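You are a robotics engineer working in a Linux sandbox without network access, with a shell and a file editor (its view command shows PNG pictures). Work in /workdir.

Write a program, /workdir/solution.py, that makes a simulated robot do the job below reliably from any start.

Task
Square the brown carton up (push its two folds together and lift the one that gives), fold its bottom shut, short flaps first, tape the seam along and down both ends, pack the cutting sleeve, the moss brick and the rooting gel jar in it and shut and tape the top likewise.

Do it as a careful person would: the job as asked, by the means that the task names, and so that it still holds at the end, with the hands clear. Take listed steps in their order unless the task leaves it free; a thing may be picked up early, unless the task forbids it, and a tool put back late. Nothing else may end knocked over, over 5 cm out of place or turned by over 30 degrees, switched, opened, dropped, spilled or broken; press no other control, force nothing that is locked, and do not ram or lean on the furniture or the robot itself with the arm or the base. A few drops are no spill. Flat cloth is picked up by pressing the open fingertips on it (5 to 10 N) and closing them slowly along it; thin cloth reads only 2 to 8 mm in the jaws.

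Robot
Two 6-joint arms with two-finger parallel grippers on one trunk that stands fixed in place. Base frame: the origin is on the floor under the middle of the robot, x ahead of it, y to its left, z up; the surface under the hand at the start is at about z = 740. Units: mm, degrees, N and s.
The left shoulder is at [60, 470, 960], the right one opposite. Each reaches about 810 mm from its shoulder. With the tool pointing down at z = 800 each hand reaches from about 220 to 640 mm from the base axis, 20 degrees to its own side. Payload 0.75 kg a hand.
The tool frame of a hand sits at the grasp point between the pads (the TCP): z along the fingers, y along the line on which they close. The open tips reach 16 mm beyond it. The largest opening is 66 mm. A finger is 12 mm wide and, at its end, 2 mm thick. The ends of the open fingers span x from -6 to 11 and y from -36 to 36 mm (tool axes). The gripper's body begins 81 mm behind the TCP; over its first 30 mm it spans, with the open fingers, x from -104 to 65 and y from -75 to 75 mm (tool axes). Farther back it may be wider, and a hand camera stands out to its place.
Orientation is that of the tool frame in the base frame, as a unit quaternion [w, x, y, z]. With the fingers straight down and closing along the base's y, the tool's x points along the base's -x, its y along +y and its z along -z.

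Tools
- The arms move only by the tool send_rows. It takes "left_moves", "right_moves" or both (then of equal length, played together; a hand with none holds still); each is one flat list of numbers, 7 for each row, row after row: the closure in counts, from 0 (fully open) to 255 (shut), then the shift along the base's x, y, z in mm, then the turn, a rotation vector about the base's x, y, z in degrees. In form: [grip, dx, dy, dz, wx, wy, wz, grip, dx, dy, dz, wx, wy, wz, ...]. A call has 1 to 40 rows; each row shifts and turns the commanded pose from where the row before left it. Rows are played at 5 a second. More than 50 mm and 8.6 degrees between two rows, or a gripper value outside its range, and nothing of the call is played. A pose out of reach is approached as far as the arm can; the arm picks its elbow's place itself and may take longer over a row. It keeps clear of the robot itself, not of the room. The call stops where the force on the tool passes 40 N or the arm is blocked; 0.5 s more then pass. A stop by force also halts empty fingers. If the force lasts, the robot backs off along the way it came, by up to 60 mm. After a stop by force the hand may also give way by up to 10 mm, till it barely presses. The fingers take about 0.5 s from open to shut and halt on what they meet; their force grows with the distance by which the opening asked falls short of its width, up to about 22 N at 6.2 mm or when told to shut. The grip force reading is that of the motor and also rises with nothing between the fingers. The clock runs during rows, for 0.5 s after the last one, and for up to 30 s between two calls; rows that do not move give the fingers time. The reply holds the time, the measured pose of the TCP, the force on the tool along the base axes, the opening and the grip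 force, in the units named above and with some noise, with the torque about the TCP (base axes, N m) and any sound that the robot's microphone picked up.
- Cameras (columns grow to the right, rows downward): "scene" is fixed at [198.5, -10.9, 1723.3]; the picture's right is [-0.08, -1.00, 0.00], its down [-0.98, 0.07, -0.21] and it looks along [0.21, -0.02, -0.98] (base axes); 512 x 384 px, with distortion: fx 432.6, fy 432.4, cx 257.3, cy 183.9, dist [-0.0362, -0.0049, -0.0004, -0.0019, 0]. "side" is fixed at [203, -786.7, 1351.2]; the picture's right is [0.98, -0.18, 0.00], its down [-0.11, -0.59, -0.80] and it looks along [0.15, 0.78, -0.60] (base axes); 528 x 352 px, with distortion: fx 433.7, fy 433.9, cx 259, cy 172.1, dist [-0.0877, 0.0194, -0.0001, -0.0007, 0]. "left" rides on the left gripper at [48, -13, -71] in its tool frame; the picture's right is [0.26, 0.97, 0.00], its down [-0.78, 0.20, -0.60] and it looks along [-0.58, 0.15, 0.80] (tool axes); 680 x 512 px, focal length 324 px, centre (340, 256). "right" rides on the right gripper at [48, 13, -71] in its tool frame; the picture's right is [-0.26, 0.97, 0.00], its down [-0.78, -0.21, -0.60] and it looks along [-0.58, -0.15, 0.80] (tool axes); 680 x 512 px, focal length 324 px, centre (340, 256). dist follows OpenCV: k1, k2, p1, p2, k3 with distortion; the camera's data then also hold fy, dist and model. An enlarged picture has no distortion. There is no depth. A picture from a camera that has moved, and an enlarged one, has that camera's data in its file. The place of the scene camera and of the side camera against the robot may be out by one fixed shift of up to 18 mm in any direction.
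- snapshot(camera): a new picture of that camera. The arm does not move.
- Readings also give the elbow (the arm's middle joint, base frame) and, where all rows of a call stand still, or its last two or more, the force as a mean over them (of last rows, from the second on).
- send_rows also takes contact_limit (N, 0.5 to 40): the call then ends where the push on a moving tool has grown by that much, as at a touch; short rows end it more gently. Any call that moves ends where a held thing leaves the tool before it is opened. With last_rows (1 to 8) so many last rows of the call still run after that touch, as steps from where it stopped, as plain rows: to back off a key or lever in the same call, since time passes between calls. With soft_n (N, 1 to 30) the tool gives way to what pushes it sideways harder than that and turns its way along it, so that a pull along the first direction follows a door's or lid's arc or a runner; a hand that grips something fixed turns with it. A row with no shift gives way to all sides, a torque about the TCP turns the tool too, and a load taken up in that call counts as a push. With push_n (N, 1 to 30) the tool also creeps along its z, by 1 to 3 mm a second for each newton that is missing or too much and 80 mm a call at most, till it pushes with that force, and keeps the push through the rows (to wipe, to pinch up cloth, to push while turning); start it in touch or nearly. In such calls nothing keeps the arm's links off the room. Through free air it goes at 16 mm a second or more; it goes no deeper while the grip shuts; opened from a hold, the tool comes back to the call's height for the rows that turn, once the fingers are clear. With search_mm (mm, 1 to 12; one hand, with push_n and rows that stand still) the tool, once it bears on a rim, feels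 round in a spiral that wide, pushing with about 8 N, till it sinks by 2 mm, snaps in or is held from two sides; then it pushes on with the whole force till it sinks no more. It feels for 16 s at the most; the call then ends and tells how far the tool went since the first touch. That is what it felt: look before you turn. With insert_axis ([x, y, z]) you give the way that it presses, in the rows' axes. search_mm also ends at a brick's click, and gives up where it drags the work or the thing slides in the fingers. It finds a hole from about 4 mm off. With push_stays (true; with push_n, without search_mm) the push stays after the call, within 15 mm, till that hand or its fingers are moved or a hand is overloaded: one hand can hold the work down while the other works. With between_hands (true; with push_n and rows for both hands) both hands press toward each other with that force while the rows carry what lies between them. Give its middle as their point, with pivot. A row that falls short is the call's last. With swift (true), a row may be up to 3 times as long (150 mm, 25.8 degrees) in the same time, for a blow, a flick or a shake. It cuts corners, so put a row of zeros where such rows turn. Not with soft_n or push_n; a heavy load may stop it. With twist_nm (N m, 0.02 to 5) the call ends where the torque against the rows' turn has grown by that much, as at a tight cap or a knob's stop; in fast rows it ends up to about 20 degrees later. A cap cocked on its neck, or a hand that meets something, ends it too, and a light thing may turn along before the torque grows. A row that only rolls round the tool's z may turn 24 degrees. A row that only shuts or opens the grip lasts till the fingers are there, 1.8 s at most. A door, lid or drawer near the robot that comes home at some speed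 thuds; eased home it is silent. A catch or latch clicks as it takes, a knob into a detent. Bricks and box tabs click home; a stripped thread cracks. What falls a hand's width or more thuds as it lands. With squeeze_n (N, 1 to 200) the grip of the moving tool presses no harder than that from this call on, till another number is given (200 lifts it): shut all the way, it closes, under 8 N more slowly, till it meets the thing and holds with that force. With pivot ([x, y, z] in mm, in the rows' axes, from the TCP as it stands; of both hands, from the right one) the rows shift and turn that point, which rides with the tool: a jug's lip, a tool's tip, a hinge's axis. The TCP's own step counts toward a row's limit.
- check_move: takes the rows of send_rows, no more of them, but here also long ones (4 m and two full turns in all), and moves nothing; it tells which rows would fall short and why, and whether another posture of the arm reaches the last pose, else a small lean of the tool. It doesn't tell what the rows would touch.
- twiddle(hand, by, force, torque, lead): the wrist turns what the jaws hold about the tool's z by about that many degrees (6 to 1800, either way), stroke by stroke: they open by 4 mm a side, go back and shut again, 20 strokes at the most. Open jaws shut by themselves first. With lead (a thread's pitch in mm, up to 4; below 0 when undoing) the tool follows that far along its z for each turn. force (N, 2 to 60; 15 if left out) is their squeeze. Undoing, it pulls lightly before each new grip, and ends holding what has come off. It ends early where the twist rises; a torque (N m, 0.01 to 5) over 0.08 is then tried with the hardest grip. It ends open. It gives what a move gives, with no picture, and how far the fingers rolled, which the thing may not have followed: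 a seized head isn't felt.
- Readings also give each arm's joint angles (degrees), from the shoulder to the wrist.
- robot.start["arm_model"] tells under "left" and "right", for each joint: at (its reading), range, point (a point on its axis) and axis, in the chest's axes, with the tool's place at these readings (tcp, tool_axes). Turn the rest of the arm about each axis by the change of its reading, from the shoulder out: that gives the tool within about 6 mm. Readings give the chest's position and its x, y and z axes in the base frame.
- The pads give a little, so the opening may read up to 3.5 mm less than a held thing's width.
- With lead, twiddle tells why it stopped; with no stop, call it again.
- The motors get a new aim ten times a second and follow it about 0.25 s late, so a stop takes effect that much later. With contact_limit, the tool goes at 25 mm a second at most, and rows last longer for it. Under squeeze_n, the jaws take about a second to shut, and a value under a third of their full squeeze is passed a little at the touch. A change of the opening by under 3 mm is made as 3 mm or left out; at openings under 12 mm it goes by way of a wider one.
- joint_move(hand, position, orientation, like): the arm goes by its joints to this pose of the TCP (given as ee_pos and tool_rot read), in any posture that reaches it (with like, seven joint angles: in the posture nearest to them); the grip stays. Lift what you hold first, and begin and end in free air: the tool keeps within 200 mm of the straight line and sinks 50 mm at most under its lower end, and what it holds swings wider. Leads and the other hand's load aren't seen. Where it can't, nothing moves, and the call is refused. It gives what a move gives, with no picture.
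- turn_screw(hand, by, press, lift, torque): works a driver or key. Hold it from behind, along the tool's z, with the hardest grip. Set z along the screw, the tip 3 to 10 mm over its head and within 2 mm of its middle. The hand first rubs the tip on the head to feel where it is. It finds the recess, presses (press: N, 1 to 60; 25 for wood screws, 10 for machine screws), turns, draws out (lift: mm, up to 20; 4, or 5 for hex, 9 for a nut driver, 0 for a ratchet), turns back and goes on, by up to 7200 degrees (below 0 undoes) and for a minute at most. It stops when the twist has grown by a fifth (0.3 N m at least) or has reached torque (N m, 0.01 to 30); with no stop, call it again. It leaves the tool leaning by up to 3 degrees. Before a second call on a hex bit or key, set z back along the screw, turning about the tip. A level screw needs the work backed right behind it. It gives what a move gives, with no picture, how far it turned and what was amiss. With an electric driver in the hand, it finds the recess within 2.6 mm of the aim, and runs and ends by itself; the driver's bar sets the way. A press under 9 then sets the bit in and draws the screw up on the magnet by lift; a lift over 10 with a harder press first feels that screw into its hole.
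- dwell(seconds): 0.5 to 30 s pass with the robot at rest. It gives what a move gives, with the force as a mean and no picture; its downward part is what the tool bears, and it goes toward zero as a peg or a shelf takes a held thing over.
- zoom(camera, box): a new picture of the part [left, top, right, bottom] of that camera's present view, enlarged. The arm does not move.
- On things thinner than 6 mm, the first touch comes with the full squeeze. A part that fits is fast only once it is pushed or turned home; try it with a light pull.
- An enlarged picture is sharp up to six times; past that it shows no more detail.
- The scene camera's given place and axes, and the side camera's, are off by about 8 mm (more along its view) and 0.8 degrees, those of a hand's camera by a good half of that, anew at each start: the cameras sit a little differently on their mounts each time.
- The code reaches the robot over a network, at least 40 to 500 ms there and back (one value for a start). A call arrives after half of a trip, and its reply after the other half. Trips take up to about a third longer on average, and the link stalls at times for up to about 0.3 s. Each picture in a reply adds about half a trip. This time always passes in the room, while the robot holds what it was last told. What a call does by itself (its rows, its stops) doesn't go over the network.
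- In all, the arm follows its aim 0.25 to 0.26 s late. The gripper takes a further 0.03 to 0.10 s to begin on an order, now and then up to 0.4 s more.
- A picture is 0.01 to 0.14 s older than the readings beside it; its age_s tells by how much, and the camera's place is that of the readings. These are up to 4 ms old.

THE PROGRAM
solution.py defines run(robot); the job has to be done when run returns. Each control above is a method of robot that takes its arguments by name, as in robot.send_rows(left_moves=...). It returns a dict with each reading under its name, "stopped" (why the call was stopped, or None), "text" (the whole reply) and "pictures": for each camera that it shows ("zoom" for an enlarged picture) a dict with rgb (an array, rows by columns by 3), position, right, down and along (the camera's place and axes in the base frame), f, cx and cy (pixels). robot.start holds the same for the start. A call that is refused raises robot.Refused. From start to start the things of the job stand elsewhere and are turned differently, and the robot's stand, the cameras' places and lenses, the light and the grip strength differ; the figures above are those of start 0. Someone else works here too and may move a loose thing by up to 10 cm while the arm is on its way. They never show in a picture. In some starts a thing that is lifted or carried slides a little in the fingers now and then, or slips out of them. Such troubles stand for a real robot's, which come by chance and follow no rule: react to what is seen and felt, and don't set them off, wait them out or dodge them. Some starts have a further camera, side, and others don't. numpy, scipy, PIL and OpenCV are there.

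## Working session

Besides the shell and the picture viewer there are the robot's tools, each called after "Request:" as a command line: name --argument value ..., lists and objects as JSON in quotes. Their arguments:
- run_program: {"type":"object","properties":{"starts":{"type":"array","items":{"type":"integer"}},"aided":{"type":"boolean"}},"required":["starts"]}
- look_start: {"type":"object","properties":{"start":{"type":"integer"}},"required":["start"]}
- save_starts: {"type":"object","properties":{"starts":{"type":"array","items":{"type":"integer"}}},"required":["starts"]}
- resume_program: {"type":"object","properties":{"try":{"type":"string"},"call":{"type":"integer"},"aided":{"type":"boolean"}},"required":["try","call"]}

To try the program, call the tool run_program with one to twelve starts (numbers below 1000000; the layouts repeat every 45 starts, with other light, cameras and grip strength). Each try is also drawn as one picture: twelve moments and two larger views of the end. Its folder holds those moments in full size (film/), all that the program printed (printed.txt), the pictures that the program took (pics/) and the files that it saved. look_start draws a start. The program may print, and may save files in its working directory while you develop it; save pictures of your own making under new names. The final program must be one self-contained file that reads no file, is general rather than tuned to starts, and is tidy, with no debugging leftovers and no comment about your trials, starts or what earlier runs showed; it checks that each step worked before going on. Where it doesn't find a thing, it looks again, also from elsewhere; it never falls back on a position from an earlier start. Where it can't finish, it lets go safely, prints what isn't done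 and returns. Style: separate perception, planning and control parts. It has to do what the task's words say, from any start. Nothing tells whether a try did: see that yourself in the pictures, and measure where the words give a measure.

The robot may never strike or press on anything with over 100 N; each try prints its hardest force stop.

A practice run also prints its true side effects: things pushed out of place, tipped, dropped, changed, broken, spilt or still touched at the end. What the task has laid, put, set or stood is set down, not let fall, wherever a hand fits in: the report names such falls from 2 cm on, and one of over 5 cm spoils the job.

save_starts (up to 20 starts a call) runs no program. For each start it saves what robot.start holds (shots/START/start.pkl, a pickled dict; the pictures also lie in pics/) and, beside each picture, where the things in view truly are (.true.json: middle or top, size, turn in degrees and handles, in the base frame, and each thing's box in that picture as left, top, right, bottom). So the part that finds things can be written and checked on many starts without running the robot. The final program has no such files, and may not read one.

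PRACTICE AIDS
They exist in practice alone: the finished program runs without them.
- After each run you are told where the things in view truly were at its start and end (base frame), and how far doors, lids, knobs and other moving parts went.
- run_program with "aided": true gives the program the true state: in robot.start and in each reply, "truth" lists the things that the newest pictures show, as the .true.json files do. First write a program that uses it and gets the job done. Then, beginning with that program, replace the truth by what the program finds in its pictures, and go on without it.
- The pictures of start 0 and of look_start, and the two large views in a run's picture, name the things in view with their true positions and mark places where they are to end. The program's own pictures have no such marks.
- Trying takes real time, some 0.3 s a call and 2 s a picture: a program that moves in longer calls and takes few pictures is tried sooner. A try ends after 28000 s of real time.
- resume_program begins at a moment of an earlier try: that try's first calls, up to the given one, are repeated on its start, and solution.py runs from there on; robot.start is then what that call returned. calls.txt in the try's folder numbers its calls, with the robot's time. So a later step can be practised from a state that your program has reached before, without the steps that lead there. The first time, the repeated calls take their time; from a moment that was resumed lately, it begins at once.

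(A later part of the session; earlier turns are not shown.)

Request:
run_program --starts '[9,11,12,14,15,16,17,18,19,20,22,23]' --aided true

```text
start 9: the program ran to its end; ended at 1988 s after 821 calls; force stops 0; side effects: none; picture: runs/111_start9/film.png
truly, at the start (base frame, mm): brown carton middle [458.0, -78.0, 742.0], turned -114.0 degrees; cutting sleeve middle [547.0, 289.0, 759.0], turned -88.0 degrees; brown carton inside top [417.0, -60.0, 818.0], turned -114.0 degrees; moss brick middle [462.0, 221.0, 756.0], turned -76.0 degrees; rooting gel jar middle [375.0, 269.0, 760.0], turned -78.0 degrees; brown carton front bottom flap middle [377.0, -42.0, 742.0], turned to 0.0 degrees (shut 90.0, open 0.0); brown carton back bottom flap middle [316.0, -179.0, 751.0], turned to 0.0 degrees (shut 90.0, open 0.0); brown carton left bottom flap middle [394.0, -11.0, 748.0], turned to 0.0 degrees (shut 90.0, open 0.0); brown carton left wall middle [472.0, -46.0, 748.0], turned to 2.0 degrees (shut 90.0, open 0.0); brown carton back wall middle [397.0, -215.0, 751.0], turned to 178.0 degrees (shut 90.0, open 0.0); brown carton left top flap middle [550.0, -80.0, 748.0], turned to 0.0 degrees (shut 90.0, open 0.0); brown carton front top flap middle [539.0, -114.0, 742.0], turned to 0.0 degrees (shut 90.0, open 0.0); brown carton back top flap middle [478.0, -251.0, 751.0], turned to 0.0 degrees (shut 90.0, open 0.0)
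truly, at the end (base frame, mm): brown carton middle [314.0, -41.0, 792.0], turned 89.0 degrees; cutting sleeve middle [394.0, -41.0, 763.0], turned -2.0 degrees; brown carton inside top [391.0, -42.0, 748.0], turned 89.0 degrees; moss brick middle [418.0, -41.0, 798.0], turned -1.0 degrees; rooting gel jar middle [348.0, -41.0, 801.0], turned -161.0 degrees; red tape gun middle [440.0, -428.0, 769.0], turned -20.0 degrees; brown carton left top flap middle [389.0, -114.0, 836.0], turned to 94.6 degrees (shut 90.0, open 0.0); brown carton left wall middle [389.0, -152.0, 792.0], turned to 88.2 degrees (shut 90.0, open 0.0)
truly, parts that move: brown carton front bottom flap turns from 90 (shut) to 0 (open) degrees: 0 at the start, -1.5 to 90.7 on the way, 90 at the end; brown carton back bottom flap turns from 90 (shut) to 0 (open) degrees: 0 at the start, -1.5 to 90.6 on the way, 90 at the end; brown carton left bottom flap turns from 90 (shut) to 0 (open) degrees: 0 at the start, 0 to 161.3 on the way, 92.5 at the end; brown carton left wall turns from 90 (shut) to 0 (open) degrees: 2 at the start, 2 to 135 on the way, 88.2 at the end; brown carton back wall turns from 90 (shut) to 0 (open) degrees: 178 at the start, 45 to 178 on the way, 91.8 at the end; brown carton left top flap turns from 90 (shut) to 0 (open) degrees: 0 at the start, 0 to 163.3 on the way, 94.6 at the end; brown carton front top flap turns from 90 (shut) to 0 (open) degrees: 0 at the start, -0.7 to 90.5 on the way, 90.5 at the end; brown carton back top flap turns from 90 (shut) to 0 (open) degrees: 0 at the start, -1.1 to 90.6 on the way, 90.5 at the end

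start 11: the program ran to its end; ended at 2145 s after 865 calls; force stops 0; side effects: none; picture: runs/111_start11/film.png
truly, at the start (base frame, mm): brown carton middle [407.0, -182.0, 742.0], turned -102.0 degrees; cutting sleeve middle [551.0, 28.0, 759.0], turned -74.0 degrees; brown carton inside top [364.0, -172.0, 818.0], turned -102.0 degrees; moss brick middle [437.0, 53.0, 756.0], turned -83.0 degrees; rooting gel jar middle [366.0, 84.0, 760.0], turned -93.0 degrees; brown carton back wall middle [376.0, -328.0, 751.0], turned to 178.0 degrees (shut 90.0, open 0.0); brown carton back bottom flap middle [289.0, -310.0, 751.0], turned to 0.0 degrees (shut 90.0, open 0.0); brown carton back top flap middle [463.0, -347.0, 751.0], turned to 0.0 degrees (shut 90.0, open 0.0); brown carton front bottom flap middle [320.0, -163.0, 742.0], turned to 0.0 degrees (shut 90.0, open 0.0); brown carton left wall middle [415.0, -147.0, 748.0], turned to 2.0 degrees (shut 90.0, open 0.0); brown carton left bottom flap middle [332.0, -130.0, 748.0], turned to 0.0 degrees (shut 90.0, open 0.0); brown carton front top flap middle [494.0, -200.0, 742.0], turned to 0.0 degrees (shut 90.0, open 0.0); brown carton left top flap middle [498.0, -165.0, 748.0], turned to 0.0 degrees (shut 90.0, open 0.0); red tape gun middle [418.0, -620.0, 769.0], turned 18.0 degrees; carton leaflet middle [740.0, 48.0, 873.0], turned -101.0 degrees
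truly, at the end (base frame, mm): brown carton middle [307.0, -46.0, 792.0], turned 90.0 degrees; cutting sleeve middle [379.0, -44.0, 763.0], turned -180.0 degrees; brown carton inside top [384.0, -45.0, 748.0], turned 90.0 degrees; moss brick middle [354.0, -47.0, 798.0], turned 1.0 degrees; rooting gel jar middle [429.0, -45.0, 801.0], turned 5.0 degrees; red tape gun middle [419.0, -622.0, 769.0], turned 18.0 degrees; brown carton left top flap middle [385.0, -121.0, 835.0], turned to 96.6 degrees (shut 90.0, open 0.0); brown carton left wall middle [385.0, -159.0, 792.0], turned to 91.4 degrees (shut 90.0, open 0.0)
truly, parts that move: brown carton back wall turns from 90 (shut) to 0 (open) degrees: 178 at the start, 45 to 178 on the way, 88.6 at the end; brown carton back bottom flap turns from 90 (shut) to 0 (open) degrees: 0 at the start, -1.5 to 90.7 on the way, 90 at the end; brown carton back top flap turns from 90 (shut) to 0 (open) degrees: 0 at the start, -0.6 to 90.6 on the way, 90.6 at the end; brown carton front bottom flap turns from 90 (shut) to 0 (open) degrees: 0 at the start, -1.5 to 90.7 on the way, 90.2 at the end; brown carton left wall turns from 90 (shut) to 0 (open) degrees: 2 at the start, 2 to 135 on the way, 91.4 at the end; brown carton left bottom flap turns from 90 (shut) to 0 (open) degrees: 0 at the start, 0 to 161.8 on the way, 92.8 at the end; brown carton front top flap turns from 90 (shut) to 0 (open) degrees: 0 at the start, -0.6 to 90.6 on the way, 90.5 at the end; brown carton left top flap turns from 90 (shut) to 0 (open) degrees: 0 at the start, 0 to 162.9 on the way, 96.6 at the end

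start 12: the program ran to its end; ended at 2041 s after 886 calls; force stops 0; side effects: none; picture: runs/111_start12/film.png
truly, at the start (base frame, mm): brown carton middle [427.0, -119.0, 742.0], turned -81.0 degrees; cutting sleeve middle [498.0, 191.0, 759.0], turned -88.0 degrees; brown carton inside top [382.0, -125.0, 818.0], turned -81.0 degrees; moss brick middle [405.0, 213.0, 756.0], turned -87.0 degrees; rooting gel jar middle [320.0, 217.0, 760.0], turned -108.0 degrees; brown carton front bottom flap middle [339.0, -132.0, 742.0], turned to 0.0 degrees (shut 90.0, open 0.0); brown carton back bottom flap middle [361.0, -280.0, 751.0], turned to 0.0 degrees (shut 90.0, open 0.0); brown carton left bottom flap middle [337.0, -97.0, 748.0], turned to 0.0 degrees (shut 90.0, open 0.0); brown carton back wall middle [449.0, -267.0, 751.0], turned to 178.0 degrees (shut 90.0, open 0.0); brown carton left wall middle [421.0, -84.0, 748.0], turned to 2.0 degrees (shut 90.0, open 0.0); brown carton right bottom flap middle [370.0, -314.0, 744.0], turned to -0.0 degrees (shut 90.0, open 0.0); brown carton front top flap middle [514.0, -105.0, 742.0], turned to 0.0 degrees (shut 90.0, open 0.0); brown carton left top flap middle [505.0, -71.0, 748.0], turned to 0.0 degrees (shut 90.0, open 0.0); brown carton back top flap middle [537.0, -254.0, 751.0], turned to 0.0 degrees (shut 90.0, open 0.0); red tape gun middle [367.0, -465.0, 769.0], turned 19.0 degrees; carton leaflet middle [691.0, 140.0, 873.0], turned -100.0 degrees
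truly, at the end (base frame, mm): brown carton middle [469.0, -47.0, 792.0], turned -89.0 degrees; cutting sleeve middle [396.0, -52.0, 763.0], turned 1.0 degrees; brown carton inside top [392.0, -48.0, 748.0], turned -89.0 degrees; moss brick middle [420.0, -52.0, 798.0], turned 180.0 degrees; rooting gel jar middle [349.0, -49.0, 802.0], turned -161.0 degrees; red tape gun middle [344.0, -492.0, 769.0], turned 17.0 degrees; brown carton right top flap middle [393.0, -122.0, 834.0], turned to 98.1 degrees (shut 90.0, open 0.0); brown carton right wall middle [393.0, -160.0, 792.0], turned to 89.9 degrees (shut 90.0, open 0.0)
truly, parts that move: brown carton front bottom flap turns from 90 (shut) to 0 (open) degrees: 0 at the start, -1.4 to 90.8 on the way, 90.2 at the end; brown carton back bottom flap turns from 90 (shut) to 0 (open) degrees: 0 at the start, -1.4 to 90.8 on the way, 90.2 at the end; brown carton left bottom flap turns from 90 (shut) to 0 (open) degrees: 0 at the start, 0 to 163.6 on the way, 93.2 at the end; brown carton back wall turns from 90 (shut) to 0 (open) degrees: 178 at the start, 45 to 178 on the way, 90.1 at the end; brown carton left wall turns from 90 (shut) to 0 (open) degrees: 2 at the start, 2 to 135 on the way, 89.9 at the end; brown carton right bottom flap turns from 90 (shut) to 0 (open) degrees: -0 at the start, -0 to 164.9 on the way, 94 at the end; brown carton front top flap turns from 90 (shut) to 0 (open) degrees: 0 at the start, -0.6 to 91 on the way, 90.8 at the end; brown carton left top flap turns from 90 (shut) to 0 (open) degrees: 0 at the start, 0 to 164.8 on the way, 98.2 at the end

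start 14: the program ran to its end; ended at 2192 s after 875 calls; force stops 0; side effects: none; picture: runs/111_start14/film.png
truly, at the start (base frame, mm): cutting sleeve middle [562.0, 68.0, 759.0], turned -93.0 degrees; brown carton inside top [425.0, -135.0, 818.0], turned -106.0 degrees; moss brick middle [465.0, 52.0, 756.0], turned -91.0 degrees; rooting gel jar middle [362.0, 79.0, 760.0], turned -85.0 degrees; brown carton back bottom flap middle [340.0, -266.0, 751.0], turned to 0.0 degrees (shut 90.0, open 0.0); brown carton front bottom flap middle [382.0, -122.0, 742.0], turned to 0.0 degrees (shut 90.0, open 0.0); brown carton left bottom flap middle [396.0, -90.0, 748.0], turned to 0.0 degrees (shut 90.0, open 0.0); brown carton right bottom flap middle [333.0, -301.0, 744.0], turned to -0.0 degrees (shut 90.0, open 0.0); brown carton back wall middle [425.0, -291.0, 751.0], turned to 178.0 degrees (shut 90.0, open 0.0); brown carton left wall middle [477.0, -114.0, 748.0], turned to 2.0 degrees (shut 90.0, open 0.0); brown carton right wall middle [415.0, -325.0, 744.0], turned to 2.0 degrees (shut 90.0, open 0.0); brown carton back top flap middle [510.0, -317.0, 751.0], turned to 0.0 degrees (shut 90.0, open 0.0); brown carton front top flap middle [553.0, -173.0, 742.0], turned to 0.0 degrees (shut 90.0, open 0.0); brown carton left top flap middle [559.0, -138.0, 748.0], turned to 0.0 degrees (shut 90.0, open 0.0); brown carton right top flap middle [496.0, -349.0, 744.0], turned to -0.0 degrees (shut 90.0, open 0.0)
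truly, at the end (base frame, mm): brown carton middle [470.0, -41.0, 792.0], turned -91.0 degrees; cutting sleeve middle [396.0, -39.0, 763.0], turned -2.0 degrees; brown carton inside top [393.0, -40.0, 748.0], turned -91.0 degrees; moss brick middle [419.0, -42.0, 798.0], turned 179.0 degrees; rooting gel jar middle [344.0, -39.0, 801.0], turned -137.0 degrees; brown carton right top flap middle [392.0, -114.0, 835.0], turned to 96.9 degrees (shut 90.0, open 0.0); brown carton right wall middle [391.0, -152.0, 792.0], turned to 89.6 degrees (shut 90.0, open 0.0); red tape gun middle [496.0, -655.0, 769.0], turned 13.0 degrees
truly, parts that move: brown carton back bottom flap turns from 90 (shut) to 0 (open) degrees: 0 at the start, -1.4 to 90.6 on the way, 90 at the end; brown carton front bottom flap turns from 90 (shut) to 0 (open) degrees: 0 at the start, -1.4 to 90.6 on the way, 90 at the end; brown carton left bottom flap turns from 90 (shut) to 0 (open) degrees: 0 at the start, 0 to 162.1 on the way, 91 at the end; brown carton right bottom flap turns from 90 (shut) to 0 (open) degrees: -0 at the start, -0 to 163.1 on the way, 91.7 at the end; brown carton back wall turns from 90 (shut) to 0 (open) degrees: 178 at the start, 45 to 178 on the way, 90.4 at the end; brown carton left wall turns from 90 (shut) to 0 (open) degrees: 2 at the start, 2 to 135 on the way, 89.6 at the end; brown carton right wall turns from 90 (shut) to 0 (open) degrees: 2 at the start, 2 to 135 on the way, 89.6 at the end; brown carton back top flap turns from 90 (shut) to 0 (open) degrees: 0 at the start, -1.9 to 90.7 on the way, 90.7 at the end

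start 15: the program ran to its end; ended at 2128 s after 862 calls; force stops 0; side effects: none; picture: runs/111_start15/film.png
truly, at the start (base frame, mm): brown carton middle [376.0, -133.0, 742.0], turned -100.0 degrees; cutting sleeve middle [506.0, 68.0, 759.0], turned -109.0 degrees; brown carton inside top [332.0, -125.0, 818.0], turned -100.0 degrees; moss brick middle [418.0, 70.0, 756.0], turned -91.0 degrees; rooting gel jar middle [324.0, 115.0, 760.0], turned -69.0 degrees; brown carton back wall middle [349.0, -281.0, 751.0], turned to 178.0 degrees (shut 90.0, open 0.0); brown carton back top flap middle [437.0, -296.0, 751.0], turned to 0.0 degrees (shut 90.0, open 0.0); brown carton back bottom flap middle [262.0, -265.0, 751.0], turned to 0.0 degrees (shut 90.0, open 0.0); brown carton front top flap middle [463.0, -149.0, 742.0], turned to 0.0 degrees (shut 90.0, open 0.0); brown carton left wall middle [382.0, -99.0, 748.0], turned to 2.0 degrees (shut 90.0, open 0.0); brown carton left top flap middle [465.0, -113.0, 748.0], turned to 0.0 degrees (shut 90.0, open 0.0); brown carton front bottom flap middle [288.0, -118.0, 742.0], turned to 0.0 degrees (shut 90.0, open 0.0); brown carton left bottom flap middle [298.0, -84.0, 748.0], turned to 0.0 degrees (shut 90.0, open 0.0); carton leaflet middle [685.0, 66.0, 873.0], turned -85.0 degrees; red tape gun middle [459.0, -546.0, 769.0], turned -16.0 degrees
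truly, at the end (base frame, mm): brown carton middle [464.0, -47.0, 792.0], turned -89.0 degrees; cutting sleeve middle [391.0, -49.0, 763.0], turned 0.0 degrees; brown carton inside top [387.0, -47.0, 748.0], turned -89.0 degrees; moss brick middle [414.0, -46.0, 798.0], turned 180.0 degrees; rooting gel jar middle [343.0, -49.0, 802.0], turned -119.0 degrees; red tape gun middle [458.0, -549.0, 769.0], turned -15.0 degrees; brown carton right top flap middle [388.0, -120.0, 836.0], turned to 94.8 degrees (shut 90.0, open 0.0); brown carton right wall middle [388.0, -158.0, 792.0], turned to 90.5 degrees (shut 90.0, open 0.0)
truly, parts that move: brown carton back wall turns from 90 (shut) to 0 (open) degrees: 178 at the start, 45 to 178 on the way, 89.5 at the end; brown carton back top flap turns from 90 (shut) to 0 (open) degrees: 0 at the start, -0.4 to 90.7 on the way, 90.7 at the end; brown carton back bottom flap turns from 90 (shut) to 0 (open) degrees: 0 at the start, -1.5 to 90.9 on the way, 90.1 at the end; brown carton front top flap turns from 90 (shut) to 0 (open) degrees: 0 at the start, -0.4 to 90.7 on the way, 90.6 at the end; brown carton left wall turns from 90 (shut) to 0 (open) degrees: 2 at the start, 2 to 135 on the way, 90.5 at the end; brown carton left top flap turns from 90 (shut) to 0 (open) degrees: 0 at the start, 0 to 161.6 on the way, 96.1 at the end; brown carton front bottom flap turns from 90 (shut) to 0 (open) degrees: 0 at the start, -1.5 to 90.7 on the way, 90.1 at the end; brown carton left bottom flap turns from 90 (shut) to 0 (open) degrees: 0 at the start, 0 to 162.2 on the way, 93 at the end

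start 16: the program ran to its end; ended at 1974 s after 871 calls; force stops 0; side effects: none; picture: runs/111_start16/film.png
truly, at the start (base frame, mm): brown carton middle [433.0, -102.0, 742.0], turned -100.0 degrees; cutting sleeve middle [550.0, 104.0, 759.0], turned -81.0 degrees; brown carton inside top [389.0, -94.0, 818.0], turned -100.0 degrees; moss brick middle [462.0, 121.0, 756.0], turned -90.0 degrees; rooting gel jar middle [367.0, 118.0, 760.0], turned -93.0 degrees; brown carton front bottom flap middle [346.0, -86.0, 742.0], turned to 0.0 degrees (shut 90.0, open 0.0); brown carton left bottom flap middle [356.0, -52.0, 748.0], turned to 0.0 degrees (shut 90.0, open 0.0); brown carton back bottom flap middle [319.0, -233.0, 751.0], turned to 0.0 degrees (shut 90.0, open 0.0); brown carton left wall middle [440.0, -67.0, 748.0], turned to 2.0 degrees (shut 90.0, open 0.0); brown carton back wall middle [407.0, -249.0, 751.0], turned to 178.0 degrees (shut 90.0, open 0.0); brown carton right bottom flap middle [317.0, -269.0, 744.0], turned to -0.0 degrees (shut 90.0, open 0.0); brown carton left top flap middle [523.0, -82.0, 748.0], turned to 0.0 degrees (shut 90.0, open 0.0); brown carton front top flap middle [521.0, -117.0, 742.0], turned to 0.0 degrees (shut 90.0, open 0.0); brown carton back top flap middle [494.0, -265.0, 751.0], turned to 0.0 degrees (shut 90.0, open 0.0); carton leaflet middle [733.0, 72.0, 873.0], turned -102.0 degrees
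truly, at the end (base frame, mm): brown carton middle [467.0, -36.0, 792.0], turned -89.0 degrees; cutting sleeve middle [393.0, -37.0, 763.0], turned 2.0 degrees; brown carton inside top [390.0, -37.0, 748.0], turned -89.0 degrees; moss brick middle [414.0, -36.0, 798.0], turned -179.0 degrees; rooting gel jar middle [343.0, -36.0, 802.0], turned -145.0 degrees; red tape gun middle [474.0, -565.0, 769.0], turned 20.0 degrees; brown carton right top flap middle [391.0, -110.0, 836.0], turned to 94.7 degrees (shut 90.0, open 0.0); brown carton right wall middle [391.0, -148.0, 792.0], turned to 90.7 degrees (shut 90.0, open 0.0)
truly, parts that move: brown carton front bottom flap turns from 90 (shut) to 0 (open) degrees: 0 at the start, -1.4 to 90.8 on the way, 90.1 at the end; brown carton left bottom flap turns from 90 (shut) to 0 (open) degrees: 0 at the start, 0 to 161.2 on the way, 91.9 at the end; brown carton back bottom flap turns from 90 (shut) to 0 (open) degrees: 0 at the start, -1.4 to 90.9 on the way, 90.1 at the end; brown carton left wall turns from 90 (shut) to 0 (open) degrees: 2 at the start, 2 to 135 on the way, 90.7 at the end; brown carton back wall turns from 90 (shut) to 0 (open) degrees: 178 at the start, 45 to 178 on the way, 89.3 at the end; brown carton right bottom flap turns from 90 (shut) to 0 (open) degrees: -0 at the start, -0 to 165.5 on the way, 94.5 at the end; brown carton left top flap turns from 90 (shut) to 0 (open) degrees: 0 at the start, 0 to 163 on the way, 96.2 at the end; brown carton front top flap turns from 90 (shut) to 0 (open) degrees: 0 at the start, -1.3 to 90.7 on the way, 90.5 at the end

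start 17: the program ran to its end; ended at 2089 s after 830 calls; force stops 0; side effects: none; picture: runs/111_start17/film.png
truly, at the start (base frame, mm): brown carton middle [411.0, -132.0, 742.0], turned -92.0 degrees; cutting sleeve middle [562.0, 66.0, 759.0], turned -95.0 degrees; brown carton inside top [367.0, -130.0, 818.0], turned -92.0 degrees; moss brick middle [454.0, 41.0, 756.0], turned -89.0 degrees; rooting gel jar middle [364.0, 70.0, 760.0], turned -81.0 degrees; brown carton back wall middle [406.0, -282.0, 751.0], turned to 178.0 degrees (shut 90.0, open 0.0); brown carton back bottom flap middle [317.0, -279.0, 751.0], turned to 0.0 degrees (shut 90.0, open 0.0); brown carton front bottom flap middle [323.0, -129.0, 742.0], turned to 0.0 degrees (shut 90.0, open 0.0); brown carton left wall middle [413.0, -97.0, 748.0], turned to 2.0 degrees (shut 90.0, open 0.0); brown carton left bottom flap middle [328.0, -94.0, 748.0], turned to 0.0 degrees (shut 90.0, open 0.0); brown carton right wall middle [404.0, -317.0, 744.0], turned to 2.0 degrees (shut 90.0, open 0.0); brown carton right bottom flap middle [320.0, -314.0, 744.0], turned to -0.0 degrees (shut 90.0, open 0.0); brown carton back top flap middle [494.0, -285.0, 751.0], turned to 0.0 degrees (shut 90.0, open 0.0); brown carton front top flap middle [500.0, -135.0, 742.0], turned to 0.0 degrees (shut 90.0, open 0.0); brown carton left top flap middle [497.0, -100.0, 748.0], turned to 0.0 degrees (shut 90.0, open 0.0); brown carton right top flap middle [489.0, -320.0, 744.0], turned to -0.0 degrees (shut 90.0, open 0.0)
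truly, at the end (base frame, mm): brown carton middle [311.0, -46.0, 792.0], turned 88.0 degrees; cutting sleeve middle [392.0, -46.0, 763.0], turned -2.0 degrees; brown carton inside top [388.0, -48.0, 748.0], turned 88.0 degrees; moss brick middle [417.0, -50.0, 798.0], turned 179.0 degrees; rooting gel jar middle [344.0, -45.0, 801.0], turned -133.0 degrees; brown carton left top flap middle [385.0, -120.0, 835.0], turned to 95.7 degrees (shut 90.0, open 0.0); brown carton left wall middle [385.0, -158.0, 792.0], turned to 89.1 degrees (shut 90.0, open 0.0); red tape gun middle [479.0, -664.0, 769.0], turned -17.0 degrees
truly, parts that move: brown carton back wall turns from 90 (shut) to 0 (open) degrees: 178 at the start, 45 to 178 on the way, 90.9 at the end; brown carton back bottom flap turns from 90 (shut) to 0 (open) degrees: 0 at the start, -1.4 to 90.8 on the way, 90 at the end; brown carton front bottom flap turns from 90 (shut) to 0 (open) degrees: 0 at the start, -1.5 to 90.8 on the way, 90 at the end; brown carton left wall turns from 90 (shut) to 0 (open) degrees: 2 at the start, 2 to 135 on the way, 89.1 at the end; brown carton left bottom flap turns from 90 (shut) to 0 (open) degrees: 0 at the start, 0 to 162.7 on the way, 92 at the end; brown carton right wall turns from 90 (shut) to 0 (open) degrees: 2 at the start, 2 to 135 on the way, 89.1 at the end; brown carton right bottom flap turns from 90 (shut) to 0 (open) degrees: -0 at the start, -0 to 162.2 on the way, 91.6 at the end; brown carton back top flap turns from 90 (shut) to 0 (open) degrees: 0 at the start, -0.8 to 90.7 on the way, 90.5 at the end

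start 18: the program ran to its end; ended at 2307 s after 962 calls; force stops 0; side effects: none; picture: runs/111_start18/film.png
truly, at the start (base frame, mm): brown carton middle [472.0, -168.0, 742.0], turned -82.0 degrees; cutting sleeve middle [595.0, 61.0, 759.0], turned -93.0 degrees; brown carton inside top [428.0, -174.0, 818.0], turned -82.0 degrees; moss brick middle [497.0, 45.0, 756.0], turned -79.0 degrees; rooting gel jar middle [417.0, 71.0, 760.0], turned -87.0 degrees; brown carton back bottom flap middle [405.0, -329.0, 751.0], turned to 0.0 degrees (shut 90.0, open 0.0); brown carton back wall middle [493.0, -316.0, 751.0], turned to 178.0 degrees (shut 90.0, open 0.0); brown carton right bottom flap middle [414.0, -363.0, 744.0], turned to -0.0 degrees (shut 90.0, open 0.0); brown carton front bottom flap middle [384.0, -180.0, 742.0], turned to 0.0 degrees (shut 90.0, open 0.0); brown carton right wall middle [498.0, -351.0, 744.0], turned to 2.0 degrees (shut 90.0, open 0.0); brown carton left bottom flap middle [383.0, -145.0, 748.0], turned to 0.0 degrees (shut 90.0, open 0.0); brown carton left wall middle [467.0, -133.0, 748.0], turned to 2.0 degrees (shut 90.0, open 0.0); brown carton back top flap middle [581.0, -304.0, 751.0], turned to 0.0 degrees (shut 90.0, open 0.0); brown carton right top flap middle [582.0, -339.0, 744.0], turned to -0.0 degrees (shut 90.0, open 0.0); brown carton front top flap middle [560.0, -155.0, 742.0], turned to 0.0 degrees (shut 90.0, open 0.0); brown carton left top flap middle [551.0, -121.0, 748.0], turned to 0.0 degrees (shut 90.0, open 0.0)
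truly, at the end (base frame, mm): brown carton middle [310.0, -32.0, 792.0], turned 90.0 degrees; cutting sleeve middle [391.0, -32.0, 763.0], turned 1.0 degrees; brown carton inside top [386.0, -31.0, 748.0], turned 90.0 degrees; moss brick middle [417.0, -33.0, 798.0], turned -179.0 degrees; rooting gel jar middle [342.0, -34.0, 802.0], turned -169.0 degrees; brown carton left top flap middle [387.0, -105.0, 835.0], turned to 95.5 degrees (shut 90.0, open 0.0); brown carton left wall middle [387.0, -143.0, 792.0], turned to 89.8 degrees (shut 90.0, open 0.0)
truly, parts that move: brown carton back bottom flap turns from 90 (shut) to 0 (open) degrees: 0 at the start, 0 to 90.8 on the way, 90.1 at the end; brown carton back wall turns from 90 (shut) to 0 (open) degrees: 178 at the start, 45 to 178 on the way, 90.2 at the end; brown carton right bottom flap turns from 90 (shut) to 0 (open) degrees: -0 at the start, -0 to 163.3 on the way, 93.5 at the end; brown carton front bottom flap turns from 90 (shut) to 0 (open) degrees: 0 at the start, 0 to 90.8 on the way, 90.1 at the end; brown carton right wall turns from 90 (shut) to 0 (open) degrees: 2 at the start, 2 to 135 on the way, 89.8 at the end; brown carton left bottom flap turns from 90 (shut) to 0 (open) degrees: 0 at the start, 0 to 161 on the way, 91.4 at the end; brown carton left wall turns from 90 (shut) to 0 (open) degrees: 2 at the start, 2 to 135 on the way, 89.8 at the end; brown carton back top flap turns from 90 (shut) to 0 (open) degrees: 0 at the start, -1.4 to 90.7 on the way, 90.6 at the end

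start 19: the program ran to its end; ended at 2141 s after 833 calls; force stops 0; side effects: none; picture: runs/111_start19/film.png
truly, at the start (base frame, mm): brown carton middle [427.0, -98.0, 742.0], turned -94.0 degrees; cutting sleeve middle [563.0, 161.0, 759.0], turned -102.0 degrees; brown carton inside top [383.0, -95.0, 818.0], turned -94.0 degrees; moss brick middle [473.0, 174.0, 756.0], turned -78.0 degrees; rooting gel jar middle [374.0, 161.0, 760.0], turned -103.0 degrees; brown carton back bottom flap middle [328.0, -241.0, 751.0], turned to 0.0 degrees (shut 90.0, open 0.0); brown carton front bottom flap middle [339.0, -92.0, 742.0], turned to 0.0 degrees (shut 90.0, open 0.0); brown carton left bottom flap middle [345.0, -57.0, 748.0], turned to 0.0 degrees (shut 90.0, open 0.0); brown carton back wall middle [417.0, -247.0, 751.0], turned to 178.0 degrees (shut 90.0, open 0.0); brown carton right bottom flap middle [330.0, -276.0, 744.0], turned to -0.0 degrees (shut 90.0, open 0.0); brown carton left wall middle [430.0, -63.0, 748.0], turned to 2.0 degrees (shut 90.0, open 0.0); brown carton right wall middle [415.0, -283.0, 744.0], turned to 2.0 degrees (shut 90.0, open 0.0); brown carton back top flap middle [506.0, -254.0, 751.0], turned to 0.0 degrees (shut 90.0, open 0.0); brown carton front top flap middle [516.0, -104.0, 742.0], turned to 0.0 degrees (shut 90.0, open 0.0); brown carton left top flap middle [515.0, -69.0, 748.0], turned to 0.0 degrees (shut 90.0, open 0.0); brown carton right top flap middle [499.0, -288.0, 744.0], turned to -0.0 degrees (shut 90.0, open 0.0)
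truly, at the end (base frame, mm): brown carton middle [310.0, -46.0, 792.0], turned 90.0 degrees; cutting sleeve middle [389.0, -48.0, 763.0], turned -1.0 degrees; brown carton inside top [387.0, -47.0, 748.0], turned 90.0 degrees; moss brick middle [413.0, -49.0, 798.0], turned 179.0 degrees; rooting gel jar middle [345.0, -48.0, 801.0], turned -157.0 degrees; red tape gun middle [502.0, -541.0, 769.0], turned -20.0 degrees; brown carton left top flap middle [386.0, -120.0, 835.0], turned to 96.0 degrees (shut 90.0, open 0.0); brown carton left wall middle [386.0, -158.0, 792.0], turned to 89.4 degrees (shut 90.0, open 0.0)
truly, parts that move: brown carton back bottom flap turns from 90 (shut) to 0 (open) degrees: 0 at the start, -1.4 to 90.6 on the way, 90 at the end; brown carton front bottom flap turns from 90 (shut) to 0 (open) degrees: 0 at the start, -1.5 to 90.7 on the way, 90 at the end; brown carton left bottom flap turns from 90 (shut) to 0 (open) degrees: 0 at the start, 0 to 162.4 on the way, 91 at the end; brown carton back wall turns from 90 (shut) to 0 (open) degrees: 178 at the start, 45 to 178 on the way, 90.6 at the end; brown carton right bottom flap turns from 90 (shut) to 0 (open) degrees: -0 at the start, -0 to 163 on the way, 91.7 at the end; brown carton left wall turns from 90 (shut) to 0 (open) degrees: 2 at the start, 2 to 135 on the way, 89.4 at the end; brown carton right wall turns from 90 (shut) to 0 (open) degrees: 2 at the start, 2 to 135 on the way, 89.4 at the end; brown carton back top flap turns from 90 (shut) to 0 (open) degrees: 0 at the start, -0.7 to 90.7 on the way, 90.6 at the end

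start 20: the program ran to its end; ended at 2030 s after 889 calls; force stops 0; side effects: none; picture: runs/111_start20/film.png
truly, at the start (base frame, mm): brown carton middle [381.0, -202.0, 742.0], turned -111.0 degrees; cutting sleeve middle [517.0, -10.0, 759.0], turned -93.0 degrees; brown carton inside top [339.0, -186.0, 818.0], turned -111.0 degrees; moss brick middle [424.0, 19.0, 756.0], turned -90.0 degrees; rooting gel jar middle [317.0, 8.0, 760.0], turned -97.0 degrees; brown carton back top flap middle [411.0, -374.0, 751.0], turned to 0.0 degrees (shut 90.0, open 0.0); brown carton back wall middle [328.0, -342.0, 751.0], turned to 178.0 degrees (shut 90.0, open 0.0); brown carton front top flap middle [464.0, -233.0, 742.0], turned to 0.0 degrees (shut 90.0, open 0.0); brown carton left bottom flap middle [313.0, -139.0, 748.0], turned to 0.0 degrees (shut 90.0, open 0.0); brown carton back bottom flap middle [245.0, -311.0, 751.0], turned to 0.0 degrees (shut 90.0, open 0.0); brown carton left top flap middle [472.0, -199.0, 748.0], turned to 0.0 degrees (shut 90.0, open 0.0); brown carton left wall middle [393.0, -169.0, 748.0], turned to 2.0 degrees (shut 90.0, open 0.0); brown carton front bottom flap middle [297.0, -171.0, 742.0], turned to 0.0 degrees (shut 90.0, open 0.0); red tape gun middle [446.0, -625.0, 769.0], turned -12.0 degrees; carton leaflet middle [701.0, 42.0, 873.0], turned -94.0 degrees
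truly, at the end (base frame, mm): brown carton middle [468.0, -40.0, 792.0], turned -90.0 degrees; cutting sleeve middle [395.0, -43.0, 763.0], turned 0.0 degrees; brown carton inside top [391.0, -41.0, 748.0], turned -90.0 degrees; moss brick middle [419.0, -42.0, 797.0], turned 179.0 degrees; rooting gel jar middle [343.0, -42.0, 801.0], turned -151.0 degrees; red tape gun middle [452.0, -629.0, 769.0], turned -12.0 degrees; brown carton right top flap middle [391.0, -114.0, 837.0], turned to 93.4 degrees (shut 90.0, open 0.0); brown carton right wall middle [391.0, -152.0, 792.0], turned to 90.2 degrees (shut 90.0, open 0.0)
truly, parts that move: brown carton back top flap turns from 90 (shut) to 0 (open) degrees: 0 at the start, -0.7 to 90.6 on the way, 90.5 at the end; brown carton back wall turns from 90 (shut) to 0 (open) degrees: 178 at the start, 45 to 178 on the way, 89.8 at the end; brown carton front top flap turns from 90 (shut) to 0 (open) degrees: 0 at the start, -0.5 to 90.6 on the way, 90.5 at the end; brown carton left bottom flap turns from 90 (shut) to 0 (open) degrees: 0 at the start, 0 to 162.7 on the way, 89.7 at the end; brown carton back bottom flap turns from 90 (shut) to 0 (open) degrees: 0 at the start, -1.4 to 90.6 on the way, 90 at the end; brown carton left top flap turns from 90 (shut) to 0 (open) degrees: 0 at the start, 0 to 161.4 on the way, 93.6 at the end; brown carton left wall turns from 90 (shut) to 0 (open) degrees: 2 at the start, 2 to 135 on the way, 90.2 at the end; brown carton front bottom flap turns from 90 (shut) to 0 (open) degrees: 0 at the start, -1.4 to 90.5 on the way, 90 at the end

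start 22: the program ran to its end; ended at 1906 s after 848 calls; force stops 4, the hardest at 42 N; side effects: none; picture: runs/111_start22/film.png
truly, at the start (base frame, mm): brown carton middle [434.0, -70.0, 742.0], turned -112.0 degrees; cutting sleeve middle [557.0, 200.0, 759.0], turned -90.0 degrees; brown carton inside top [392.0, -53.0, 818.0], turned -112.0 degrees; moss brick middle [435.0, 199.0, 756.0], turned -86.0 degrees; rooting gel jar middle [363.0, 205.0, 760.0], turned -90.0 degrees; brown carton front bottom flap middle [351.0, -37.0, 742.0], turned to 0.0 degrees (shut 90.0, open 0.0); brown carton left bottom flap middle [368.0, -6.0, 748.0], turned to 0.0 degrees (shut 90.0, open 0.0); brown carton back bottom flap middle [296.0, -176.0, 751.0], turned to 0.0 degrees (shut 90.0, open 0.0); brown carton left wall middle [447.0, -37.0, 748.0], turned to 2.0 degrees (shut 90.0, open 0.0); brown carton back wall middle [378.0, -209.0, 751.0], turned to 178.0 degrees (shut 90.0, open 0.0); brown carton left top flap middle [526.0, -69.0, 748.0], turned to 0.0 degrees (shut 90.0, open 0.0); brown carton front top flap middle [516.0, -103.0, 742.0], turned to 0.0 degrees (shut 90.0, open 0.0); brown carton back top flap middle [461.0, -242.0, 751.0], turned to 0.0 degrees (shut 90.0, open 0.0); carton leaflet middle [742.0, 112.0, 873.0], turned -102.0 degrees
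truly, at the end (base frame, mm): brown carton middle [297.0, 49.0, 792.0], turned 91.0 degrees; cutting sleeve middle [379.0, 64.0, 763.0], turned 2.0 degrees; brown carton inside top [374.0, 50.0, 748.0], turned 91.0 degrees; moss brick middle [403.0, 25.0, 772.0], turned -178.0 degrees; rooting gel jar middle [332.0, 18.0, 769.0], turned -177.0 degrees; brown carton front top flap middle [297.0, 49.0, 881.0], turned to -1.4 degrees (shut 90.0, open 0.0); brown carton right top flap middle [372.0, 124.0, 846.0], turned to 79.3 degrees (shut 90.0, open 0.0); brown carton left top flap middle [377.0, -54.0, 876.0], turned to 12.3 degrees (shut 90.0, open 0.0); brown carton back top flap middle [452.0, 51.0, 881.0], turned to -1.4 degrees (shut 90.0, open 0.0); brown carton right wall middle [372.0, 162.0, 792.0], turned to 90.2 degrees (shut 90.0, open 0.0); brown carton left wall middle [377.0, -62.0, 792.0], turned to 90.2 degrees (shut 90.0, open 0.0); brown carton back wall middle [451.0, 51.0, 792.0], turned to 89.8 degrees (shut 90.0, open 0.0); brown carton right bottom flap middle [372.0, 124.0, 747.0], turned to 92.2 degrees (shut 90.0, open 0.0); brown carton front bottom flap middle [336.0, 49.0, 742.0], turned to 90.2 degrees (shut 90.0, open 0.0); brown carton back bottom flap middle [413.0, 50.0, 742.0], turned to 90.2 degrees (shut 90.0, open 0.0); brown carton left bottom flap middle [376.0, -24.0, 746.0], turned to 89.9 degrees (shut 90.0, open 0.0)
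truly, parts that move: brown carton front bottom flap turns from 90 (shut) to 0 (open) degrees: 0 at the start, 0 to 90.7 on the way, 90.2 at the end; brown carton left bottom flap turns from 90 (shut) to 0 (open) degrees: 0 at the start, 0 to 163 on the way, 89.9 at the end; brown carton back bottom flap turns from 90 (shut) to 0 (open) degrees: 0 at the start, 0 to 90.7 on the way, 90.2 at the end; brown carton left wall turns from 90 (shut) to 0 (open) degrees: 2 at the start, 2 to 135 on the way, 90.2 at the end; brown carton back wall turns from 90 (shut) to 0 (open) degrees: 178 at the start, 45 to 178 on the way, 89.8 at the end; brown carton left top flap turns from 90 (shut) to 0 (open) degrees: 0 at the start, 0 to 26.8 on the way, 12.3 at the end; brown carton front top flap turns from 90 (shut) to 0 (open) degrees: 0 at the start, -1.4 to 1.5 on the way, -1.4 at the end; brown carton back top flap turns from 90 (shut) to 0 (open) degrees: 0 at the start, -1.8 to 2.6 on the way, -1.4 at the end

start 23: the program ran to its end; ended at 2324 s after 866 calls; force stops 0; side effects: none; picture: runs/111_start23/film.png
truly, at the start (base frame, mm): brown carton middle [375.0, -129.0, 742.0], turned -88.0 degrees; cutting sleeve middle [503.0, 94.0, 759.0], turned -98.0 degrees; brown carton inside top [330.0, -130.0, 818.0], turned -88.0 degrees; moss brick middle [405.0, 116.0, 756.0], turned -83.0 degrees; rooting gel jar middle [317.0, 86.0, 760.0], turned -82.0 degrees; brown carton left wall middle [373.0, -93.0, 748.0], turned to 2.0 degrees (shut 90.0, open 0.0); brown carton front bottom flap middle [286.0, -132.0, 742.0], turned to 0.0 degrees (shut 90.0, open 0.0); brown carton back bottom flap middle [292.0, -282.0, 751.0], turned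 to 0.0 degrees (shut 90.0, open 0.0); brown carton left bottom flap middle [289.0, -97.0, 748.0], turned to 0.0 degrees (shut 90.0, open 0.0); brown carton back wall middle [381.0, -278.0, 751.0], turned to 178.0 degrees (shut 90.0, open 0.0); brown carton left top flap middle [458.0, -90.0, 748.0], turned to 0.0 degrees (shut 90.0, open 0.0); brown carton front top flap middle [464.0, -125.0, 742.0], turned to 0.0 degrees (shut 90.0, open 0.0); brown carton back top flap middle [470.0, -275.0, 751.0], turned to 0.0 degrees (shut 90.0, open 0.0); carton leaflet middle [715.0, 116.0, 873.0], turned -99.0 degrees
truly, at the end (base frame, mm): brown carton middle [311.0, -37.0, 792.0], turned 90.0 degrees; cutting sleeve middle [392.0, -38.0, 763.0], turned 0.0 degrees; brown carton inside top [388.0, -37.0, 748.0], turned 90.0 degrees; moss brick middle [415.0, -34.0, 798.0], turned -179.0 degrees; rooting gel jar middle [338.0, -39.0, 802.0], turned -163.0 degrees; red tape gun middle [461.0, -619.0, 769.0], turned -16.0 degrees; brown carton left top flap middle [388.0, -112.0, 835.0], turned to 96.8 degrees (shut 90.0, open 0.0); brown carton left wall middle [387.0, -150.0, 792.0], turned to 90.4 degrees (shut 90.0, open 0.0)
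truly, parts that move: brown carton left wall turns from 90 (shut) to 0 (open) degrees: 2 at the start, 2 to 135 on the way, 90.4 at the end; brown carton front bottom flap turns from 90 (shut) to 0 (open) degrees: 0 at the start, -1.4 to 90.8 on the way, 90.1 at the end; brown carton back bottom flap turns from 90 (shut) to 0 (open) degrees: 0 at the start, -1.4 to 90.8 on the way, 90.1 at the end; brown carton left bottom flap turns from 90 (shut) to 0 (open) degrees: 0 at the start, 0 to 161.7 on the way, 93 at the end; brown carton back wall turns from 90 (shut) to 0 (open) degrees: 178 at the start, 45 to 178 on the way, 89.6 at the end; brown carton left top flap turns from 90 (shut) to 0 (open) degrees: 0 at the start, 0 to 160.8 on the way, 96.8 at the end; brown carton front top flap turns from 90 (shut) to 0 (open) degrees: 0 at the start, -0.9 to 90.7 on the way, 90.7 at the end; brown carton back top flap turns from 90 (shut) to 0 (open) degrees: 0 at the start, -2 to 90.8 on the way, 90.7 at the end
```

```bash
cd /workdir && python tools/sum.py 111 | sed -E 's/[0-9]+:STOP row 29[^;]*; //g; s/[0-9]+:ERR [^;]*; //g' | cut -c1-700; sed -n '/pack the goods/,$p' runs/111_start22/log.txt | cut -c1-200 | head -70
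```

```text
111_start11 {} ## ALL DONE call 865 t 1938
111_start12 {'stow': 4, 'recover': 1} 520:STOP row 6 (left hand): the held thing left the tool; 532:OFF left q [ 56 35 36 2 102 86] goal [56 33 42 4 98 86]; ## ALL DONE call 886 t 1867
111_start14 {'slide_flat': 2, 'turn': 21, 'recover': 2} 247:MOVED; Trying to turn the carton: the carton is not where it was.; 754:share 0.51; 762:MOVED; Trying to turn the carton: the carton is not where it was.; 871:share 0.51; ## ALL DONE call 875 t 1932
111_start15 {} ## ALL DONE call 862 t 1912
111_start16 {} 575:jar 0.04; 579:jar 0.33; ## ALL DONE call 871 t 1804
111_start17 {} ## ALL DONE call 830 t 1844
111_start18 {'put_aside': 4, 'slide_flat': 2, 'turn': 20, 'stow': 4, 'recover': 1} Trying to pack the cutting sleeve: the left hand does not get to where it is sent.; ## ALL DONE call 962 t 2035
111_start19 {} ## ALL DONE call 833 t 1901
111_start20 {'slide_flat': 3} 116:sleeve 0.44; ## ALL DONE call 889 t 1886
111_start22 {'put_aside': 6, 'fold_short_flaps': 5, 'stow': 4, 'recover': 4} 550:STOP row 2 (left hand):  42 N ; 566:brick 0.4; 567:STOP row 6 (left hand):  40 N ; 583:STOP row 2 (left hand):  40 N ; 595:brick 0.15; 613:STOP row 1 (left hand):  40 N ; 832:share 0.52;     raise GiveUp(f"could not {what}"); <run_path>.GiveUp: could not fold the short flaps
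111_start23 {} ## ALL DONE call 866 t 1983
111_start9 {} 709:bare 3; ## ALL DONE call 821 t 1833
## pack the goods call 486 t 1065 robot t 1154.8
[486] > stow cutting sleeve
[486] > turn 90
[499] EST 0 [369.7  29.3 793.5  90.2  89.7] [ 0.6  0.1  1.3 -0.6] 0.78
[503] sleeve [565. 251. 740.] 0.0 0.63 err [1.4 0.4] -0.1 z 759.0 tilt 0
[520] EST 0 [368.7  29.2 793.8  90.6  89.9] [ 0.6  0.   0.6 -0.5] 0.73
[524] > stow moss brick
[530] brick [442.5 250.5 740. ] -1.0 0.69 err [1.9 0.1] -2.1 z 756.0 tilt 0
[543] brick [504.5 190.5 740. ] 177.0 0.81 err [-1.2  1. ] 0.9 z 756.0 tilt 0
[543] brick [499.  191.5 740. ] -1.0 0.54 err [-6.7  2. ] 2.9 z 756.0 tilt 0
[548] brick [504.5 189.  740. ] 177.0 0.78 err [-1.2 -0.5] 0.9 z 756.0 tilt 0
[550] STOPPED stopped in row 2 (left hand): the force on the tool passed its limit at 42 N (the readings are from after the stop); the commanded pose is now the measured one
Trying to pack the moss brick: stopped in row 2 (left hand): the force on the tool passed its limit at 42 N (the readings are from after the stop); the commanded pose is now the measured one.
[550] > recover
[559] EST 0 [387.9  31.6 792.6  79.8  89.6] [-0.4  0.9 -0.1 -0.5] 0.75
[559] > stow moss brick
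[559] > put_aside moss brick
[566] brick [505.5 188.5 740. ] -2.0 0.4 err [-0.2 -1. ] 1.9 z 756.0 tilt 0
[567] STOPPED stopped in row 6 (left hand): the force on the tool passed its limit at 40 N (the readings are from after the stop); the commanded pose is now the measured one
Trying to put the moss brick aside: stopped in row 6 (left hand): the force on the tool passed its limit at 40 N (the readings are from after the stop); the commanded pose is now the measured one.
[567] > recover
[576] EST 0 [411.   45.8 792.   82.2  89.8] [-1.1 -3.7  0.3  0.2] 0.72
[576] > put_aside moss brick
[581] brick [505.  188.5 740. ] 177.5 0.71 err [-0.7 -1. ] 1.4 z 756.0 tilt 0
[583] STOPPED stopped in row 2 (left hand): the force on the tool passed its limit at 40 N (the readings are from after the stop); the commanded pose is now the measured one
Trying to put the moss brick aside: stopped in row 2 (left hand): the force on the tool passed its limit at 40 N (the readings are from after the stop); the commanded pose is now the measured one.
[583] > recover
[592] EST 0 [460.8  95.4 793.5  94.3  89.5] [-0.4 30.4 -0.5 -0.9] 0.68
[592] > put_aside moss brick
[595] brick [503.  245.5 740. ] 1.5 0.15 err [-0.6  1. ] -5.6 z 756.0 tilt 0
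[599] brick [504.  244.5 740. ] 7.0 0.8 err [ 0.4 -0. ] -0.1 z 756.0 tilt 0
[599] brick [504.  239.5 740. ] 6.0 0.53 err [ 0.4 -5. ] -1.1 z 756.0 tilt 0
[602] brick [506.5 245.5 740. ] 6.0 0.56 err [2.9 1. ] -1.1 z 756.0 tilt 0
[613] STOPPED stopped in row 1 (left hand): the force on the tool passed its limit at 40 N (the readings are from after the stop); the commanded pose is now the measured one
Trying to put the moss brick aside: stopped in row 1 (left hand): the force on the tool passed its limit at 40 N (the readings are from after the stop); the commanded pose is now the measured one.
[613] > recover
[631] EST 0 [501.7  42.9 792.3  77.7  89.6] [-2.1 55.1  0.7 -0.4] 0.68
[631] > turn 90
[645] EST 0 [373.6  30.  791.8  90.4  89.7] [-1.5 52.8  0.4  0.4] 0.73
[649] brick [503.5 241.5 740. ] 6.5 0.82 err [-1.1 -1. ] 0.4 z 756.0 tilt 0
[669] EST 0 [373.7  38.2 791.9  91.   89.7] [-1.2 53.3 -0.1 -0.3] 0.69
[673] > stow rooting gel jar
[678] jar [363. 251. 740.] 0.0 0.72 err [ 1.4 -0.3] 88.9 z 760.0 tilt 0
[696] EST 0 [372.8  45.2 792.1  90.4  89.7] [-1.9 52.1  1.3  1.4] 0.62
## fold the top shut call 700 t 1406 robot t 1564.1
[700] > fold_flaps 87.0
[700] > fold_short_flaps 87.0 2
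[700] > turn 90
[713] EST 0 [371.7 -15.8 792.8  90.3  89.6] [-1.2 53.1  0.2 -0.7] 0.62
[728] EST 0 [374.3  70.5 792.1  92.1  89.6] [-1.6 73.3  0.7 10.9] 0.61
[728] > fold_short_flaps 87.0 0.5
[728] > turn 90
[739] EST 0 [370.9 -14.1 790.6  90.3  89.3] [-1.9 71.   0.5 11.1] 0.62
[752] EST 0 [372.  -17.  792.2  88.5  89.6] [-1.5 72.8 -0.8 10.3] 0.6
[765] EST 0 [377.8  52.  793.9  90.9  89.7] [-0.6 78.1 -1.4 10.8] 0.62
[765] > fold_short_flaps 87.0 -1.0
[765] > turn 90
[778] EST 0 [369.7 -14.8 793.2  90.5  89.6] [-0.8 77.1 -1.4 11.4] 0.65
[791] EST 0 [371.4 -16.4 792.3  89.2  89.5] [-1.6 77.  -0.7 11. ] 0.58
[806] EST 0 [375.3  49.5 792.3  91.3  89.6] [-1.5 77.7 -0.9 10.5] 0.61
[806] > fold_short_flaps 87.0 -2.5
[806] > turn 90
[819] EST 0 [370.  -15.2 791.4  90.   89.6] [-1.4 78.2 -1.5 11.1] 0.64
[832] EST 0 [370.6 -16.9 793.4  89.1  89.2] [-1.  78.6 -1.1 11.4] 0.52
[847] EST 0 [375.2  48.3 792.6  91.2  89.4] [-1.6 79.7 -1.  11.7] 0.61
## FAILED
.py", line 2094, in attempt
    act()
  File "solution.py", line 2365, in <lambda>
    self.attempt("fold the long flaps", lambda: self.fold_flaps(next(wanted)), lambda: self.carton.upper[::2].min() > Carton.CREASED)
```

```bash
cd /workdir && awk '$1>=526 && $1<=552' runs/111_start22/calls.txt | tr '\n' ';' | cut -c1-1200; echo; ls runs/111_start22/pics | awk -F_ '$1>=528 && $1<=615' | grep png | tr '\n' ' '; cat dev/t_x.py | head -30
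```

```text
526 1239.8 s snapshot;527 1248.1 s send_rows;528 1248.9 s send_rows;529 1249.7 s send_rows;530 1249.8 s snapshot;531 1252.0 s send_rows;532 1252.9 s send_rows;533 1253.9 s send_rows;534 1254.7 s send_rows;535 1255.5 s send_rows;536 1256.5 s send_rows;537 1262.3 s send_rows;538 1263.9 s send_rows;539 1266.3 s send_rows;540 1272.0 s send_rows;541 1272.1 s snapshot;542 1274.8 s send_rows;543 1274.9 s snapshot;544 1278.8 s send_rows;545 1279.7 s send_rows;546 1280.5 s send_rows;547 1281.3 s send_rows;548 1281.4 s snapshot;549 1283.5 s send_rows;550 1284.6 s send_rows;551 1286.0 s send_rows;552 1288.4 s send_rows;

529_right.png 530_scene.png 536_left.png 537_right.png 540_left.png 542_right.png 543_scene.png 545_right.png 547_left.png 556_right.png 561_left.png 563_right.png 564_scene.png 566_left.png 568_left.png 570_right.png 574_left.png 585_left.png 587_left.png 592_left.png 600_left.png 603_right.png 604_scene.png 611_left.png from lib import *
for run,names in (('099_start8',['u357','u365','u451']),('099_start13',['u483']),('099_start39',['u774']),('100_start21',['u350','u354','u362','u387','u399']),('101_start41',['u422','u426','u454','u482'])):
    for n in names:
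        V,d=load(run,n); t=d['truth']['red tape gun']
        k=max(int(x.split('k_o')[-1][:-4]) for x in glob.glob(f'/workdir/runs/{run}/k_o*.pkl') if int(x.split('k_o')[-1][:-4])<int(n[1:]))
        c=Carton(*pickle.load(open(f'/workdir/runs/{run}/k_o{k}.pkl','rb'))['est'])
        for v in V: v.hide(c.boxes().corners())
        t0=time.time(); g,s=find_gun(V); print(run,n,len(V),g.p,g.angles,round(s,2),round(time.time()-t0,1),'handle',t['handles'][0],g.at(vec(81.3,17.9,0))-t['centre'])
```

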